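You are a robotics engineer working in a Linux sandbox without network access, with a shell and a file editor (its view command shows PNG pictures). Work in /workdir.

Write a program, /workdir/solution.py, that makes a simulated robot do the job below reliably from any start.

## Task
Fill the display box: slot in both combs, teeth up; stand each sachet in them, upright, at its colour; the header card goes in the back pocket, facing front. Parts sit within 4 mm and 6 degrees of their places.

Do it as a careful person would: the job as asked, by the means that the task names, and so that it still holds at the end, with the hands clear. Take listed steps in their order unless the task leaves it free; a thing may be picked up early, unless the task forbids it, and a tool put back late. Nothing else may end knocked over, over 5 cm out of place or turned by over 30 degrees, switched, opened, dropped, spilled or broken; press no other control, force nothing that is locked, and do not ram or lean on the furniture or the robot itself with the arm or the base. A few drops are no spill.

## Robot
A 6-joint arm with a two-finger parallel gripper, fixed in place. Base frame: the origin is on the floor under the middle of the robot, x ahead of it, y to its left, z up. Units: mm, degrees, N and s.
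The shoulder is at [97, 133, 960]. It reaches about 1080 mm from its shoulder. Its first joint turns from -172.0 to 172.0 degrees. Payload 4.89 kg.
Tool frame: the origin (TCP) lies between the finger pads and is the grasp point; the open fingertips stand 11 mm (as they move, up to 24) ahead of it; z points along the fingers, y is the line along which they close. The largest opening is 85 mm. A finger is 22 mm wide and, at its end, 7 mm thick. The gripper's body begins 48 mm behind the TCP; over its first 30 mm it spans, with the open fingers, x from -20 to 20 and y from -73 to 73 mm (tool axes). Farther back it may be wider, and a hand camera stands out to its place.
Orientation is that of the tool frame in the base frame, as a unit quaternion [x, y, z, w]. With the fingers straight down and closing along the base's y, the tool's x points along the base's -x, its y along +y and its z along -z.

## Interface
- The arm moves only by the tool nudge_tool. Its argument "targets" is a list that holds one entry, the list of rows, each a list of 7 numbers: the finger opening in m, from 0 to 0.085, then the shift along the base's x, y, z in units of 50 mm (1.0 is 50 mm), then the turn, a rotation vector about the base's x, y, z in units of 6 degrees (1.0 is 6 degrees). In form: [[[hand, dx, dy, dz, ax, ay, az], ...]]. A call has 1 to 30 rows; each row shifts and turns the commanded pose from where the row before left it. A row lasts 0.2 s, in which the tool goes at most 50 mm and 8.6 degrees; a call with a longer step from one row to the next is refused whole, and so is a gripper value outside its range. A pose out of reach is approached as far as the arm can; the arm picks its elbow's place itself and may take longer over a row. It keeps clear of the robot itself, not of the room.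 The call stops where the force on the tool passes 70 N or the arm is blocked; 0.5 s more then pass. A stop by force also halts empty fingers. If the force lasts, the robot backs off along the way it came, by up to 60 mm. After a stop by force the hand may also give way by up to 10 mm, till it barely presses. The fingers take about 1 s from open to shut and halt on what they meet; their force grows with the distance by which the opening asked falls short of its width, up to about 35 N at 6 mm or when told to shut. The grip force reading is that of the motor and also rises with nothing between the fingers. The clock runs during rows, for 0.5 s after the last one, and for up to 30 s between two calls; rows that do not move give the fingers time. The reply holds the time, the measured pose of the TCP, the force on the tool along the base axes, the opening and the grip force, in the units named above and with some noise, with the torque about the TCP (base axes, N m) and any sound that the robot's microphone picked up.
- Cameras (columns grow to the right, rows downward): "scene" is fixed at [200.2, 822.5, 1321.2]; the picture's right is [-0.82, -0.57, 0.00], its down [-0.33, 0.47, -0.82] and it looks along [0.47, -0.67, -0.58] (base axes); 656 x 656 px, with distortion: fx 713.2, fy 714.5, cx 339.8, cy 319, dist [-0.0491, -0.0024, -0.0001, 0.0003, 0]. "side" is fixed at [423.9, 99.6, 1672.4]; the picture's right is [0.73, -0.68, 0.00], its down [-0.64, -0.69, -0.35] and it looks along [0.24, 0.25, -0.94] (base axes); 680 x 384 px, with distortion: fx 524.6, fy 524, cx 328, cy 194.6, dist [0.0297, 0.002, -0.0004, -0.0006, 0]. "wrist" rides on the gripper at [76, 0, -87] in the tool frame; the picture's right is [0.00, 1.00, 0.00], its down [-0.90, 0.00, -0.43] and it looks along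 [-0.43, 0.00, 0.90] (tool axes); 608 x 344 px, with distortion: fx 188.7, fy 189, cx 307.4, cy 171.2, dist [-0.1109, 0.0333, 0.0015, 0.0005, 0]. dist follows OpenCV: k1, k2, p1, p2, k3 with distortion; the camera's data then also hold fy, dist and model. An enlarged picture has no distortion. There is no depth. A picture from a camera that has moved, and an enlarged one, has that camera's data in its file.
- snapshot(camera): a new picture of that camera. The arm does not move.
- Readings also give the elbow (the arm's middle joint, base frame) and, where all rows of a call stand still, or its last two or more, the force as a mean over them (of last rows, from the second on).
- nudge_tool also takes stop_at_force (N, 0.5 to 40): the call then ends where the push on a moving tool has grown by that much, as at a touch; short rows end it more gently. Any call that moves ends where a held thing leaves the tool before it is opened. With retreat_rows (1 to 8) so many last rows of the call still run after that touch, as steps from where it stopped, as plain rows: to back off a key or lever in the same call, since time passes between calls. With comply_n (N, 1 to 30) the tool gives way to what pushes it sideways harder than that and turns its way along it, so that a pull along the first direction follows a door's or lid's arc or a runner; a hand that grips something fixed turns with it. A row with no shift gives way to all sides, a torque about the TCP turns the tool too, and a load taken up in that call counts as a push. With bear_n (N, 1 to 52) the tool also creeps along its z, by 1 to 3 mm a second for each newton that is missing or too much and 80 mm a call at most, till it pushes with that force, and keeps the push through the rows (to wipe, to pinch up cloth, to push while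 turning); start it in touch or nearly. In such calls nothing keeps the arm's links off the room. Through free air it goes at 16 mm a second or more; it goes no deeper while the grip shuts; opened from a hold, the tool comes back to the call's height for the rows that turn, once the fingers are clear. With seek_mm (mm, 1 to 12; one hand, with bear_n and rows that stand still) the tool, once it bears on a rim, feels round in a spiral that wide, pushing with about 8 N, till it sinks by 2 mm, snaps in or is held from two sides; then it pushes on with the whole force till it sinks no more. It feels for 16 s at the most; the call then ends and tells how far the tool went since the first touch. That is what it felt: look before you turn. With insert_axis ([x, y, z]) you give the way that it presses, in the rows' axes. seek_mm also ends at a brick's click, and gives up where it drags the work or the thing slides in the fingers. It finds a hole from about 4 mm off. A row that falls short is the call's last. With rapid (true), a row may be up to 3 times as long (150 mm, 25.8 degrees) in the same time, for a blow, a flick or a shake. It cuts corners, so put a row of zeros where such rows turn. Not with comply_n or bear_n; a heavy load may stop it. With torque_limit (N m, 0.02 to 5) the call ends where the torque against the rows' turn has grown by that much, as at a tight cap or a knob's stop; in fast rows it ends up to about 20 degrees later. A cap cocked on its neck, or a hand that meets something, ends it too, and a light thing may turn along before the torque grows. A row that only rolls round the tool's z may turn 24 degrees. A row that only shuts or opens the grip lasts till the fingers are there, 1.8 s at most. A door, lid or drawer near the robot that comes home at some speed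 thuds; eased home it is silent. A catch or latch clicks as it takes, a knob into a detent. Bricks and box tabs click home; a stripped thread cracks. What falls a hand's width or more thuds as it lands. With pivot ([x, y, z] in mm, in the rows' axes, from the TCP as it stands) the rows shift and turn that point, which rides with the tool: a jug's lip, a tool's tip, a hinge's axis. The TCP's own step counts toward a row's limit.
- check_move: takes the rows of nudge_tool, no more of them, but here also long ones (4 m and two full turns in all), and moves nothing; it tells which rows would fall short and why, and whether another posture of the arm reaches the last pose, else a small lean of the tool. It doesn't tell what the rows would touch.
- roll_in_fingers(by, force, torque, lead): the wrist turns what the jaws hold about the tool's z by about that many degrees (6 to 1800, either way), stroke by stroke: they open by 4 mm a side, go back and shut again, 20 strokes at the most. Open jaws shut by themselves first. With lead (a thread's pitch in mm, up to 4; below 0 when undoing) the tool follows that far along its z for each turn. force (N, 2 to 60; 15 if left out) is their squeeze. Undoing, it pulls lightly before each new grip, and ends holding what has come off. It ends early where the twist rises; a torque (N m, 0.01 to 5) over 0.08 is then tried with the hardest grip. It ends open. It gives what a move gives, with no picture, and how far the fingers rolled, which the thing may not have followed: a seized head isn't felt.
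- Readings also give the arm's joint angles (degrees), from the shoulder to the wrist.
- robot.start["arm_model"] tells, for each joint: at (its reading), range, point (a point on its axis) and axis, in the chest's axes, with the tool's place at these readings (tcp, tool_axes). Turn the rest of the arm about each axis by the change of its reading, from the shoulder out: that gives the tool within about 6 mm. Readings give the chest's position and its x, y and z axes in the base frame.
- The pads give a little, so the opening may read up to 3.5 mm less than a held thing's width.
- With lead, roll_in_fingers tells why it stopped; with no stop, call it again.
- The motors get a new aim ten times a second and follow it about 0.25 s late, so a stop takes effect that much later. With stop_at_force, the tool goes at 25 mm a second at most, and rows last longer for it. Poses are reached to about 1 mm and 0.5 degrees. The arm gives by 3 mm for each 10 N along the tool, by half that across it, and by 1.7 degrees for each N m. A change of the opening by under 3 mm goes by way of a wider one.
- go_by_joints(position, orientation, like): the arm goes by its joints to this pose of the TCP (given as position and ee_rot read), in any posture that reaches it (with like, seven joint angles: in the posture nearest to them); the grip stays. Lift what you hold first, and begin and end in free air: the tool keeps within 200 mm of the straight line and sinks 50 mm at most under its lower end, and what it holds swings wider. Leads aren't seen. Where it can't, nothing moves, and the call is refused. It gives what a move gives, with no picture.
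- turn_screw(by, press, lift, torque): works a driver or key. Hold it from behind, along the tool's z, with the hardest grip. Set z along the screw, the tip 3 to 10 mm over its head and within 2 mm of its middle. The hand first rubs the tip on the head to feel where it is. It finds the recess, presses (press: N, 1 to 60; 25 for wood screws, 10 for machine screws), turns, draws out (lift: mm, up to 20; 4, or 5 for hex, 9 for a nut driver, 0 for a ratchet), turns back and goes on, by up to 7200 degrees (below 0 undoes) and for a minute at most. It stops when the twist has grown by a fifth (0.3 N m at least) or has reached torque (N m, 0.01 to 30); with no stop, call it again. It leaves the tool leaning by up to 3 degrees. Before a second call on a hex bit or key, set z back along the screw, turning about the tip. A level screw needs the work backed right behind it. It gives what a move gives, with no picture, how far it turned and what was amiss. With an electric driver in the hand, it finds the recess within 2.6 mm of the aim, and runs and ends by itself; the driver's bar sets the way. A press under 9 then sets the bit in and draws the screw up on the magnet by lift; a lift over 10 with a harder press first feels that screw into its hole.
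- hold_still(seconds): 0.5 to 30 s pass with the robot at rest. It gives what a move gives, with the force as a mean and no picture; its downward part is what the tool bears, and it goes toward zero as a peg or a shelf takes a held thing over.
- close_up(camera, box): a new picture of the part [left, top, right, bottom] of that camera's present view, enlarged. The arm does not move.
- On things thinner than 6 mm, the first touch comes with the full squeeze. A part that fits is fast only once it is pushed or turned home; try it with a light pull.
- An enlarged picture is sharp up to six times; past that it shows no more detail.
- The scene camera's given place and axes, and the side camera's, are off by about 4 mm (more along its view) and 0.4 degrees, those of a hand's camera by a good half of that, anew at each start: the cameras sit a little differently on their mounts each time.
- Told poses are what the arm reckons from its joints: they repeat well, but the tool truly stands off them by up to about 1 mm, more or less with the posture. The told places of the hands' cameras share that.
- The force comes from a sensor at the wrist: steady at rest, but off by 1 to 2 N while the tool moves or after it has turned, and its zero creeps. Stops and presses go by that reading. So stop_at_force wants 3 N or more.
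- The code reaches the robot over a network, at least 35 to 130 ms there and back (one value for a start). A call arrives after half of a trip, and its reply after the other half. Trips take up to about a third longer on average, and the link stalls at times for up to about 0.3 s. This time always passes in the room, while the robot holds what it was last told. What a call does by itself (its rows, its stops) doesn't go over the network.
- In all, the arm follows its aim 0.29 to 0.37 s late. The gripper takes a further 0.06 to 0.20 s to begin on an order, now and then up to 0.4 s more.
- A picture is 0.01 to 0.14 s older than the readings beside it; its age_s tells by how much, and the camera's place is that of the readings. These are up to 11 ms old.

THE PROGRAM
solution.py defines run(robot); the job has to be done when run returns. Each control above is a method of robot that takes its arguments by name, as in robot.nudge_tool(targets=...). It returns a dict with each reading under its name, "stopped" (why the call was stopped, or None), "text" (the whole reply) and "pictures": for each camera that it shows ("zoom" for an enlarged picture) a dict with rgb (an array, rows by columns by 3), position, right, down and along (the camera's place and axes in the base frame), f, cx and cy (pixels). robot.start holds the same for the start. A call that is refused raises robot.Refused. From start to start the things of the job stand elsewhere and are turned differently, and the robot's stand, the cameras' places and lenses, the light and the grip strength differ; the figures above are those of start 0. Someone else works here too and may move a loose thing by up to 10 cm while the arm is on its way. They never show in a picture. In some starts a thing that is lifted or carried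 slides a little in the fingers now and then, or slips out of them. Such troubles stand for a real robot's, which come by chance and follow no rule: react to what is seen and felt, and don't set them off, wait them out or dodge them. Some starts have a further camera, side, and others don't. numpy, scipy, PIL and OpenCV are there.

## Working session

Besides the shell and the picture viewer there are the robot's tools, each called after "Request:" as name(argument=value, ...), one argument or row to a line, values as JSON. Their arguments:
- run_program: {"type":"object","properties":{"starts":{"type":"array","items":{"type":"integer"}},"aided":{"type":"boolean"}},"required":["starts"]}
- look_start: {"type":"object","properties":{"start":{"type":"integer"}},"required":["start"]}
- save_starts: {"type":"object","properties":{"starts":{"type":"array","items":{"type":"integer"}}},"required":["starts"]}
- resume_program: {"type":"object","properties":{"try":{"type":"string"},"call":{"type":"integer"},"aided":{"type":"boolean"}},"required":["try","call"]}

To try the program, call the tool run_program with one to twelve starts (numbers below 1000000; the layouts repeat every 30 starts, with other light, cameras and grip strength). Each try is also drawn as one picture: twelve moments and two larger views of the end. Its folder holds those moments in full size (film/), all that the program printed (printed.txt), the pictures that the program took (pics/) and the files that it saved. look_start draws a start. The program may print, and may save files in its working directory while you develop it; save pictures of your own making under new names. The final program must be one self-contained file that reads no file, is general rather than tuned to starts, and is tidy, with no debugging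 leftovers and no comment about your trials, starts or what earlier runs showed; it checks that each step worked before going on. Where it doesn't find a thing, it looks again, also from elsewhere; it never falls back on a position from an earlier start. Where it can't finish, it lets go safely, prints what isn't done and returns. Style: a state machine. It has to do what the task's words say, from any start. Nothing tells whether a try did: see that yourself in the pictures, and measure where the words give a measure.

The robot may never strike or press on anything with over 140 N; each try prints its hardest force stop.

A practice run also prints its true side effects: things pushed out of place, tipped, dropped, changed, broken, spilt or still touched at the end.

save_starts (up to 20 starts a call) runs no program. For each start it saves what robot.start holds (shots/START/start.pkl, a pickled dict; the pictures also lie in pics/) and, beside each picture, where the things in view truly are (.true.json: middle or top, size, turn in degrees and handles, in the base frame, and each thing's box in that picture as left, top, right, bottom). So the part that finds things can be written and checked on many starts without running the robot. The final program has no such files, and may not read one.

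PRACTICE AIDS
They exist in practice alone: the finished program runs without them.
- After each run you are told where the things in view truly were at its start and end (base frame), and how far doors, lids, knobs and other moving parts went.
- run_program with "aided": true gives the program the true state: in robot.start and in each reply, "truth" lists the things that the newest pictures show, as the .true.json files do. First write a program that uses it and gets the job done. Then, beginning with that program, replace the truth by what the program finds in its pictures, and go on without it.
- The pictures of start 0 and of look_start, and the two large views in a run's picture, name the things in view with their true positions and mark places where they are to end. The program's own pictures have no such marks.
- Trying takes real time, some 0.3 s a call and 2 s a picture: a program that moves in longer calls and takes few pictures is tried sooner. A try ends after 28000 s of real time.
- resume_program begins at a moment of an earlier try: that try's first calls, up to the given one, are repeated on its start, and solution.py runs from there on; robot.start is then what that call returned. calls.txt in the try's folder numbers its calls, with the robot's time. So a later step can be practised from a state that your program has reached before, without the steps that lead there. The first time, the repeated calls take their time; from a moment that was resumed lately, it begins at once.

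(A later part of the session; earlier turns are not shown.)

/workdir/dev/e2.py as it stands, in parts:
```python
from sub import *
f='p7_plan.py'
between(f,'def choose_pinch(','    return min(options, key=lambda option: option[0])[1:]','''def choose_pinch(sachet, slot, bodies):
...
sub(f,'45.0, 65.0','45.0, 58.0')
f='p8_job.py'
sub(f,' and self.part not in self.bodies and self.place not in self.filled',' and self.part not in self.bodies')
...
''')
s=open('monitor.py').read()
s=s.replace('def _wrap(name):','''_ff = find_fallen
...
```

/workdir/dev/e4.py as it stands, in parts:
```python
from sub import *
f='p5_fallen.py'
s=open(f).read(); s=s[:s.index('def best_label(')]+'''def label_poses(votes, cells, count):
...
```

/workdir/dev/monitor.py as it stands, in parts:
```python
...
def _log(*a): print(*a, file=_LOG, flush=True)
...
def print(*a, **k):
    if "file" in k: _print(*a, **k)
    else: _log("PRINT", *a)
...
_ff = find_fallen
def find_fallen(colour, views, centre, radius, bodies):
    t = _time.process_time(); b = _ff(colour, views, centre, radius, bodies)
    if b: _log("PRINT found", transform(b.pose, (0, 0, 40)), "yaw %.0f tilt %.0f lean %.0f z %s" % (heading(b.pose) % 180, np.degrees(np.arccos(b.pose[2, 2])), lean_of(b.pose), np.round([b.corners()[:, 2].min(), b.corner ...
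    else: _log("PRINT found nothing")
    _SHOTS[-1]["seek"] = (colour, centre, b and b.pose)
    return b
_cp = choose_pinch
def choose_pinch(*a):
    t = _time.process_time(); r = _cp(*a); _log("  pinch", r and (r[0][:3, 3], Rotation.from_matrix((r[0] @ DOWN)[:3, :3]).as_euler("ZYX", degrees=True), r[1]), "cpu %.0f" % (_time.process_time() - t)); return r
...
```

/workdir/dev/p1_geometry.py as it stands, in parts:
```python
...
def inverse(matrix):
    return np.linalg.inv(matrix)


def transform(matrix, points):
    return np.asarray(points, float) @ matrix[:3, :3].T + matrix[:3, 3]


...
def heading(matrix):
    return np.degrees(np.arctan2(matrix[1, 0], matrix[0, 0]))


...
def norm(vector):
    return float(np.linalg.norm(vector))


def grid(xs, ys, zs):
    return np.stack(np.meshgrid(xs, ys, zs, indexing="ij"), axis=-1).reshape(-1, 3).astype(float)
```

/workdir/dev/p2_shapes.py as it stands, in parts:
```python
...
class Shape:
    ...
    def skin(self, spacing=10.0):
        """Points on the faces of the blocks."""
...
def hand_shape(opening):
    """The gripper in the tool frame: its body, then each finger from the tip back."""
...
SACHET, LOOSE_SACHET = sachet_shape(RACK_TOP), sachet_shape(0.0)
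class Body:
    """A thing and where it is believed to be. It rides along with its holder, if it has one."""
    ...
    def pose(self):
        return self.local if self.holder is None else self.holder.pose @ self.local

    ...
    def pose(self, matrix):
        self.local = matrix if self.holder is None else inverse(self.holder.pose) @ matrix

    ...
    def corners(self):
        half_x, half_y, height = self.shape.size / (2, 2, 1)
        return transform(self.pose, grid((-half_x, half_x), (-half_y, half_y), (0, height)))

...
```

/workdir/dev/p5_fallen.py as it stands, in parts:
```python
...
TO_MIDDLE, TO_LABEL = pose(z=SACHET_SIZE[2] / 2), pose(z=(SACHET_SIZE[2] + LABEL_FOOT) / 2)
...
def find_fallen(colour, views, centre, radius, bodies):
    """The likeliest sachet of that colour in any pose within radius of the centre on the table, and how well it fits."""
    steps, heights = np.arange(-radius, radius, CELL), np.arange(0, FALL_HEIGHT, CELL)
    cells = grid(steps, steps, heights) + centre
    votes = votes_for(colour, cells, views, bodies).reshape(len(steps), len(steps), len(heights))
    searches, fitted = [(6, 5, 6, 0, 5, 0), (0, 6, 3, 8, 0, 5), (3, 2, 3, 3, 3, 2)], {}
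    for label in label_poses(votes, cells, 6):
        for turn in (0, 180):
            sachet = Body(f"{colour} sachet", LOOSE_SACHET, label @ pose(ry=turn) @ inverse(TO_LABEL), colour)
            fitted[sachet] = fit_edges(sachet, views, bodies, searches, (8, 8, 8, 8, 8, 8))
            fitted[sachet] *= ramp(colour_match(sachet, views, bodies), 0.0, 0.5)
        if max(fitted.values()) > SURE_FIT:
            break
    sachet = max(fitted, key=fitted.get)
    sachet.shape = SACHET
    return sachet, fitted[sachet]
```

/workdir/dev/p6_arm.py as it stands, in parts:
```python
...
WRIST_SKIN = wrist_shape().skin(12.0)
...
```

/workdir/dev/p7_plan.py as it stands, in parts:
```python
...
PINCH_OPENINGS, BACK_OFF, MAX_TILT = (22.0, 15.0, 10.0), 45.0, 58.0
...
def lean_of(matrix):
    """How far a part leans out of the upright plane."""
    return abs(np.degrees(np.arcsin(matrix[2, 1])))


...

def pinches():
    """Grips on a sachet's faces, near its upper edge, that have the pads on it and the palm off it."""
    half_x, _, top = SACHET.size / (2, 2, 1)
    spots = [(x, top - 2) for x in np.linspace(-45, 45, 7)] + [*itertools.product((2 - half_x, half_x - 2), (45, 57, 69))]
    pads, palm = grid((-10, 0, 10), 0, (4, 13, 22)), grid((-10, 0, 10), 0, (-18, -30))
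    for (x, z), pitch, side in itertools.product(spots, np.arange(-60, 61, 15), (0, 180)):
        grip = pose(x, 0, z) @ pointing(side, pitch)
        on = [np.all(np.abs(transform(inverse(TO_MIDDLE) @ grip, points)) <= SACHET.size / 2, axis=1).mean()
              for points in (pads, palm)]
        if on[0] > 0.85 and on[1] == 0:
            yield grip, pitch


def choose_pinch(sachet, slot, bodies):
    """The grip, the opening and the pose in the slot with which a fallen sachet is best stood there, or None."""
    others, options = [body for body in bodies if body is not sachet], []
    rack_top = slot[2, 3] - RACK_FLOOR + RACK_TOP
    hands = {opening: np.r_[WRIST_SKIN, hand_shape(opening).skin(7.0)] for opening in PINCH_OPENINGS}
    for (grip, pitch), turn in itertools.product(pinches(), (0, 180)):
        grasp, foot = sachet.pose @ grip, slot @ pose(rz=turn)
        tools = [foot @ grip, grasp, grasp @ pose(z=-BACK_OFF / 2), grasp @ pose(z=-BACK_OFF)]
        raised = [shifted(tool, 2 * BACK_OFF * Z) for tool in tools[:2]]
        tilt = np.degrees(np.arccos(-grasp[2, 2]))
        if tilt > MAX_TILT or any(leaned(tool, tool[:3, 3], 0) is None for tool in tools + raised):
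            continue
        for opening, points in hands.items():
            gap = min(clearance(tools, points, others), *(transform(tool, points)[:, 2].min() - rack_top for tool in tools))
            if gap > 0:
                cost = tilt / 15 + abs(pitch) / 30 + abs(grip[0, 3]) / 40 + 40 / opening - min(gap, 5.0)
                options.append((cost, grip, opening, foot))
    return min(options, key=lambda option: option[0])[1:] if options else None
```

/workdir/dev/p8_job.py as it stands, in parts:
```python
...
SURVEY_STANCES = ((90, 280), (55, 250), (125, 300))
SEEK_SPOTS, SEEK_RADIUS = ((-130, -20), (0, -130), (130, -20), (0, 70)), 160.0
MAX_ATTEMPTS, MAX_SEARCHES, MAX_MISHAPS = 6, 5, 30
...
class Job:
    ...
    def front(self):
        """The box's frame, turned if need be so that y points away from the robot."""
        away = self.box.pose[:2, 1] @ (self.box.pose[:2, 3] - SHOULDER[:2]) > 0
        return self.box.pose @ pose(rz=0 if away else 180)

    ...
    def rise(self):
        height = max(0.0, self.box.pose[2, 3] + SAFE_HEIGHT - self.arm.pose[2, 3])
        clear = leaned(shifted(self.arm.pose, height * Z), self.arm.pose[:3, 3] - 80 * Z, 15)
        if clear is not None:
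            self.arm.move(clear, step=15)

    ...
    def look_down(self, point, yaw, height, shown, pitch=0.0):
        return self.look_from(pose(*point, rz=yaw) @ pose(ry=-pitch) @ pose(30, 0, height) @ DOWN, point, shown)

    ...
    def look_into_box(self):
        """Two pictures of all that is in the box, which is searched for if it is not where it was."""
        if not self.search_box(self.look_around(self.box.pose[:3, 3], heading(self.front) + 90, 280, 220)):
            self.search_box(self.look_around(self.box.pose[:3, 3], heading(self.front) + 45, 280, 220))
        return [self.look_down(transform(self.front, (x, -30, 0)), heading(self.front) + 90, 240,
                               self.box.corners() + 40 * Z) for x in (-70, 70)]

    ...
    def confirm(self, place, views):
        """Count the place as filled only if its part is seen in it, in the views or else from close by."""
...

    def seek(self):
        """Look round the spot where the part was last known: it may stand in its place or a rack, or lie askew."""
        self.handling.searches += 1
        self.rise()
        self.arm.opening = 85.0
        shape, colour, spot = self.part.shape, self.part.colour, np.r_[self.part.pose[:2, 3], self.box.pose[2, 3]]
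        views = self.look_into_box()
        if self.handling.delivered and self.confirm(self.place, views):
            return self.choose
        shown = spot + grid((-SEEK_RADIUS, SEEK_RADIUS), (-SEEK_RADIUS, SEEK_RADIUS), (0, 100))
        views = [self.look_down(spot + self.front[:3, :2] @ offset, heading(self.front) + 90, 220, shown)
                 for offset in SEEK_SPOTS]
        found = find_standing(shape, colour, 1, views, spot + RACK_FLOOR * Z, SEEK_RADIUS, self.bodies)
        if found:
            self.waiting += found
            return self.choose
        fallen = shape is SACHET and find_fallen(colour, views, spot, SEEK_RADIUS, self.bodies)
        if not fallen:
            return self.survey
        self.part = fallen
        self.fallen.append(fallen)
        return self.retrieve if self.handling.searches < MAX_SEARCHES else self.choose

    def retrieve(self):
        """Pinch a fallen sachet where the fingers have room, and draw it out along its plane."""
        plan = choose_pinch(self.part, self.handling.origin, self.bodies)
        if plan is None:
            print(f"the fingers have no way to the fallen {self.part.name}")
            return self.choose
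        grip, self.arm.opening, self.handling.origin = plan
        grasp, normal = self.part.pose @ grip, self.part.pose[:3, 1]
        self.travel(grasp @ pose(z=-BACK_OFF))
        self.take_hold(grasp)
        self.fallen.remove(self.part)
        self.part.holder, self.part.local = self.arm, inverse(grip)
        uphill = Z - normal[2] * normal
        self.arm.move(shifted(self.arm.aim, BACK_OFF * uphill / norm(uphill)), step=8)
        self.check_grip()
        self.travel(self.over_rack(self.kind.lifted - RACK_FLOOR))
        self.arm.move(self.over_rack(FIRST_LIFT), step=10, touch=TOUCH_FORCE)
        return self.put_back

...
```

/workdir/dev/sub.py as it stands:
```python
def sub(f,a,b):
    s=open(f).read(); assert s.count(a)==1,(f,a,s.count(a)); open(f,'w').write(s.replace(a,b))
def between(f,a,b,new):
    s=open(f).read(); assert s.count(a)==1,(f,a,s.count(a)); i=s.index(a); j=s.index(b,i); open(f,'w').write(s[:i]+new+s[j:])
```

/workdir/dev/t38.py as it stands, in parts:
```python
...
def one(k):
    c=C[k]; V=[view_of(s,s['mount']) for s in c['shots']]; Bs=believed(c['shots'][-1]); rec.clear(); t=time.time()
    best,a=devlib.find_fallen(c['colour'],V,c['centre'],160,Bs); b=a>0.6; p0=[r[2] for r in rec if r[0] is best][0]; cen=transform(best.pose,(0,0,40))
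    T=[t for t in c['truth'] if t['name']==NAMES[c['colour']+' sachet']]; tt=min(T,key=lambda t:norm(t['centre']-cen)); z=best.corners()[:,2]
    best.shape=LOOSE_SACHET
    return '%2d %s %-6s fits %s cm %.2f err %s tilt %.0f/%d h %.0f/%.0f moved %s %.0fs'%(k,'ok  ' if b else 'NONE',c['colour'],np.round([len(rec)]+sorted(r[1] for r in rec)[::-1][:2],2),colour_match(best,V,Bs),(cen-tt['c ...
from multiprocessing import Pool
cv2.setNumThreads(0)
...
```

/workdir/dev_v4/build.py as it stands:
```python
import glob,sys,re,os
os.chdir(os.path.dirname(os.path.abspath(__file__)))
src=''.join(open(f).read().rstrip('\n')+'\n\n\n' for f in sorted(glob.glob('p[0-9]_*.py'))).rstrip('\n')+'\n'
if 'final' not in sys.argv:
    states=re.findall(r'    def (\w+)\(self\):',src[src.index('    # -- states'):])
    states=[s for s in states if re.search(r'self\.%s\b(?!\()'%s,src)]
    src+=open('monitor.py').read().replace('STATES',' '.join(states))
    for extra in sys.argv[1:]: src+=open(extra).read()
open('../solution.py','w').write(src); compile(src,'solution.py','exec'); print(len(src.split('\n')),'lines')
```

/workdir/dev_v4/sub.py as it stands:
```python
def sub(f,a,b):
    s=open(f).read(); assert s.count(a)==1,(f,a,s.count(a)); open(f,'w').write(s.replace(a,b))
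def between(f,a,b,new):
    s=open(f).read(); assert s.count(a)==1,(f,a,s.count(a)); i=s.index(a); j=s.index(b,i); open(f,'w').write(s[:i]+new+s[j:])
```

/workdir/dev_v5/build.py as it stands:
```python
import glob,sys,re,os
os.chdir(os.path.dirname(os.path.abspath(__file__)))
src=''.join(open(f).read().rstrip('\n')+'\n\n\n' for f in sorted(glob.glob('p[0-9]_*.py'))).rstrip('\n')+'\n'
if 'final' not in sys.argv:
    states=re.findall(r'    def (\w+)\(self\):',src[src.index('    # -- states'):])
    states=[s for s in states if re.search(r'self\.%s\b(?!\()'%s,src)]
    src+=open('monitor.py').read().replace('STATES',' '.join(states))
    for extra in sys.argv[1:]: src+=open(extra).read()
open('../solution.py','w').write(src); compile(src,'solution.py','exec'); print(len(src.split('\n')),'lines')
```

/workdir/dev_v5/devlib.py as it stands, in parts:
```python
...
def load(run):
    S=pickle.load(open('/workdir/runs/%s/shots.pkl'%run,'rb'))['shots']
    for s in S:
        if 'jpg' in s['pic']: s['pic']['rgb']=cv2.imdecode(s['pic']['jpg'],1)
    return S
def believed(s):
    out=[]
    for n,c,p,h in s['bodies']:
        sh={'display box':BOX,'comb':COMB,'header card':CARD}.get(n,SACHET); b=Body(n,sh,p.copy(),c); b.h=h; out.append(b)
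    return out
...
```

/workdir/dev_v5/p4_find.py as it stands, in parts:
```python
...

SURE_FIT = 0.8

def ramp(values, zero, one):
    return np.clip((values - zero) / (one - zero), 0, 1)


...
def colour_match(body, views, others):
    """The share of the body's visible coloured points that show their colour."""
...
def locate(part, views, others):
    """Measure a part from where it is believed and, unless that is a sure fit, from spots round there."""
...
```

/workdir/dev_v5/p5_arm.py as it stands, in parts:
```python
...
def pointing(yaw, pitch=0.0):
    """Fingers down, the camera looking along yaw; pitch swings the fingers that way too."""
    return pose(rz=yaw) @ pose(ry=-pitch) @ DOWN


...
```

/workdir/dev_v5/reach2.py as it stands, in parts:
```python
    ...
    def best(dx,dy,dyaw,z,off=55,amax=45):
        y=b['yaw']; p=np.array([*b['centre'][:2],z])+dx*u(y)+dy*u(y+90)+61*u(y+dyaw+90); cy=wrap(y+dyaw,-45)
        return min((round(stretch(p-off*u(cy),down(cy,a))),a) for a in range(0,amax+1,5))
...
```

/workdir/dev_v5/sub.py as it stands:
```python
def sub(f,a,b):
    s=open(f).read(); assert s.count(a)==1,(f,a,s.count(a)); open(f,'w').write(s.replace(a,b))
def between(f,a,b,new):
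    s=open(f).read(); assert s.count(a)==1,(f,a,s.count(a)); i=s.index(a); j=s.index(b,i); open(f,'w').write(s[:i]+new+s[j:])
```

```bash
cd /workdir/dev; cat > e5.py <<'EOF'
from sub import *
sub('p5_fallen.py','0.0, 0.5)','0.0, 0.7)')
f='p7_plan.py'
between(f,'def pinches():','def choose_pinch(','''def pinches():
    """Grips on a sachet's faces, near its upper edge, that have the pads on it and the palm off it, with their costs."""
    half_x, _, top = SACHET.size / (2, 2, 1)
    spots = [(x, top) for x in np.linspace(-45, 45, 7)] + [*itertools.product((-half_x, half_x), (45, 57, 69))]
    pads, palm = grid((-10, 0, 10), 0, (16, 22)), grid((-10, 0, 10), 0, (-18, -30))
    for (x, z), pitch, side, shallow in itertools.product(spots, np.arange(-60, 61, 15), (0, 180), (0, 1)):
        grip = pose(x, 0, z) @ pointing(side, pitch) @ pose(z=2 - 12 * shallow)
        on = [np.all(np.abs(transform(inverse(TO_MIDDLE) @ grip, points)) <= SACHET.size / 2, axis=1).mean()
              for points in (pads, palm)]
        if on[0] > 0.8 and on[1] == 0:
            yield grip, abs(pitch) / 30 + abs(x) / 40 + 2 * shallow


''')
sub(f,'''    hands = {opening: np.r_[WRIST_SKIN, hand_shape(opening).skin(7.0)] for opening in PINCH_OPENINGS}
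    for (grip, pitch), turn in''','''    hands = {opening: np.r_[WRIST_SKIN, hand_shape(opening).skin(7.0), hand_shape(3.0).skin(7.0)] for opening in PINCH_OPENINGS}
    for (grip, cost), turn in''')
sub(f,'''                cost = tilt / 15 + abs(pitch) / 30 + abs(grip[0, 3]) / 40 + 40 / opening - min(gap, 5.0)
                options.append((cost, grip, opening, foot))''','''                options.append((cost + tilt / 15 + 40 / opening - min(gap, 5.0), grip, opening, foot))''')
f='p8_job.py'
between(f,'    def seek(self):','    def retrieve(self):','''    def seek(self):
        """Look round the spot where the part was last known: it may stand in its place or its rack, or lie askew."""
        self.handling.searches += 1
        self.rise()
        self.arm.opening, likeliest = 85.0, self.part.pose
        views = self.look_into_box()
        if self.handling.delivered and self.confirm(self.place, views):
            return self.choose
        for _ in range(2):
            spot = np.r_[likeliest[:2, 3], self.box.pose[2, 3]]
            shown = spot + grid((-SEEK_RADIUS, SEEK_RADIUS), (-SEEK_RADIUS, SEEK_RADIUS), (0, 100))
            views = [self.look_down(spot + self.front[:3, :2] @ offset, heading(self.front) + 90, 220, shown)
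                     for offset in SEEK_SPOTS]
            self.part.pose = self.handling.origin
            if locate(self.part, views, self.bodies) > FAIR_FIT:
                self.waiting.append(self.part)
                return self.choose
            if self.part.shape is not SACHET:
                break
            sachet, agreement = find_fallen(self.part.colour, views, spot, SEEK_RADIUS, self.bodies)
            self.part.pose = likeliest = sachet.pose
            if agreement > FAIR_FIT:
                self.fallen.append(self.part)
                return self.retrieve if self.handling.searches < MAX_SEARCHES else self.choose
        return self.survey

''')
sub(f,'((-130, -20), (0, -130), (130, -20), (0, 70))','((-140, -40), (0, -130), (140, -40), (0, 30))')
sub('p4_find.py','SURE_FIT = 0.8','FAIR_FIT, SURE_FIT = 0.6, 0.8')
sub('p5_fallen.py','''    sachet.shape = SACHET
    return sachet, fitted[sachet]''','''    return sachet.pose, fitted[sachet]''')
sub('p5_fallen.py','"""The likeliest sachet of that colour in any pose within radius of the centre on the table, and how well it fits."""','"""The likeliest pose of a sachet of that colour within radius of the centre on the table, and how well it fits."""')
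sub(f,'''            sachet, agreement = find_fallen(self.part.colour, views, spot, SEEK_RADIUS, self.bodies)
            self.part.pose = likeliest = sachet.pose
''','''            likeliest, agreement = find_fallen(self.part.colour, views, spot, SEEK_RADIUS, self.bodies)
            self.part.pose = likeliest
''')
s=open('monitor.py').read()
s=s.replace('b = _ff(colour, views, centre, radius, bodies)\n    if b: _log("PRINT found",','r = _ff(colour, views, centre, radius, bodies); b = Body(colour + " sachet", SACHET, r[0], colour)\n    if b: _log("PRINT found %.2f" % r[1],').replace('(colour, centre, b and b.pose)\n    return b','(colour, centre, b.pose)\n    return r')
open('monitor.py','w').write(s)
s=open('t38.py').read().replace("best,a=devlib.find_fallen(c['colour'],V,c['centre'],160,Bs); b=a>0.6;","P,a=devlib.find_fallen(c['colour'],V,c['centre'],160,Bs); best=[r[0] for r in rec if r[0].pose is P][0]; b=a>0.6;")
s=s.replace("    best.shape=LOOSE_SACHET\n","    FOUND=P\n").replace(" for v in V]\nfrom"," for v in V], P\nfrom")+"\nif len(R)>30: pickle.dump([r[2] for r in R],open('/workdir/found027.pkl','wb'))\n"
open('t38.py','w').write(s)
EOF
python3 e5.py; OMP_NUM_THREADS=1 python3 t38.py | cut -c1-86 | awk '{ if (NR%1==0) print }' | grep -E "NONE|^(16|27|28|11| 1| 2) "; cat > t41.py <<'EOF'
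from devlib import *
C=pickle.load(open('/workdir/cases027.pkl','rb')); F=pickle.load(open('/workdir/found027.pkl','rb'))
def origin(c):
    S=load(c['run']); i=max(j for j in range(c['i']) if S[j]['tag'].startswith('approach')); a=[b for b in believed(S[i]) if b.colour==c['colour'] and b.h is None]; n=believed(c['shots'][-1])
    return max(a,key=lambda b:min(norm(b.pose[:3,3]-x.pose[:3,3]) for x in n)).pose
def one(k):
    c=C[k]; b=Body('s',SACHET,F[k],c['colour']); t=time.time(); r=choose_pinch(b,origin(c),believed(c['shots'][-1]))
    return '%2d lean %2.0f tilt %3.0f top %.0f '%(k,lean_of(b.pose),np.degrees(np.arccos(b.pose[2,2])),b.corners()[:,2].max())+('-' if r is None else '%s tool tilt %.0f/%.0f open %.0f'%(r[0][:3,3].round(),np.degrees(np.arccos(-(b.pose@r[0])[2,2])),np.degrees(np.arccos(-(r[2]@r[0])[2,2])),r[1]))+' %.0fs'%(time.time()-t)
from multiprocessing import Pool
with Pool(2) as P: print('\n'.join(P.map(one,[k for k in range(len(C)) if k not in (2,12,13,28,30,32)])))
EOF
OMP_NUM_THREADS=1 python3 t41.py
```

```text
 1 ok   yellow fits [12.    0.68  0.52] cm 0.84 err [ 0. -1.  1.] tilt 105/106 h 27/28
 2 ok   yellow fits [12.    0.68  0.36] cm 0.82 err [ 0. -0.  1.] tilt 106/106 h 27/28
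11 ok   green  fits [12.    0.63  0.48] cm 0.98 err [ 1. -0.  1.] tilt 14/14 h 80/79 m
12 NONE green  fits [12.    0.47  0.44] cm 0.91 err [134.  47.  10.] tilt 80/30 h 105/
13 NONE green  fits [12.    0.36  0.35] cm 0.79 err [204. -82. -18.] tilt 101/30 h 100
16 ok   yellow fits [12.    0.86  0.67] cm 0.52 err [-0. -1.  1.] tilt 172/8 h 80/80 m
27 NONE yellow fits [12.    0.58  0.55] cm 0.76 err [-6.  6.  4.] tilt 30/16 h 72/78 m
28 ok   yellow fits [12.    0.69  0.68] cm 0.97 err [-2.  2.  1.] tilt 16/12 h 79/79 m
 0 lean 63 tilt  63 top 806 - 1s
 1 lean 75 tilt 105 top 791 - 1s
 3 lean 75 tilt 105 top 792 - 1s
 4 lean 89 tilt  90 top 774 - 2s
 5 lean 71 tilt  96 top 785 - 2s
 6 lean 12 tilt  55 top 862 [56.  0. 68.] tool tilt 15/45 open 22 2s
 7 lean  3 tilt  22 top 849 [44.  0. 78.] tool tilt 7/15 open 22 4s
 8 lean 88 tilt  91 top 775 - 1s
 9 lean 41 tilt  41 top 823 - 4s
10 lean 51 tilt  52 top 822 [-65.   0.  52.] tool tilt 57/45 open 22 4s
11 lean 14 tilt  14 top 828 [ 0. -0. 90.] tool tilt 14/1 open 15 6s
14 lean 61 tilt  61 top 789 - 2s
15 lean  3 tilt  18 top 842 [-1.  0. 78.] tool tilt 4/15 open 15 4s
16 lean  8 tilt 172 top 801 - 1s
17 lean 46 tilt  89 top 822 - 0s
18 lean 17 tilt  19 top 847 [-1.  0. 78.] tool tilt 18/15 open 15 7s
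19 lean 20 tilt  20 top 847 [44.  0. 78.] tool tilt 24/15 open 22 5s
20 lean  0 tilt  90 top 840 [ 1.  0. 79.] tool tilt 45/45 open 22 4s
21 lean 89 tilt  89 top 743 - 2s
22 lean 55 tilt  55 top 817 - 5s
23 lean 17 tilt  26 top 835 [-1.  0. 78.] tool tilt 17/15 open 15 8s
24 lean 89 tilt  90 top 773 - 3s
25 lean 74 tilt  90 top 770 - 2s
26 lean 89 tilt  90 top 743 - 1s
27 lean 30 tilt  30 top 845 [-0.  0. 90.] tool tilt 30/1 open 22 6s
29 lean 89 tilt  91 top 774 - 1s
31 lean 89 tilt  90 top 778 - 1s
33 lean 21 tilt  21 top 839 [-0.  0. 90.] tool tilt 21/1 open 22 7s
34 lean 89 tilt  89 top 774 - 3s
35 lean 88 tilt  92 top 776 - 4s
36 lean 77 tilt  95 top 773 - 3s
```

```bash
cd /workdir/dev; python3 - <<'EOF'
from sub import *
sub('p5_fallen.py','''            fitted[sachet] *= ramp(colour_match(sachet, views, bodies), 0.0, 0.7)
''','''            fitted[sachet] *= ramp(colour_match(sachet, views, bodies), 0.0, 0.7) * min(1.0, 1.1 + 0.3 * sachet.pose[2, 2])
''')
EOF
python3 build.py; rm -rf ../dev_v6; cp -r ../dev ../dev_v6
```

```text
1740 lines
```

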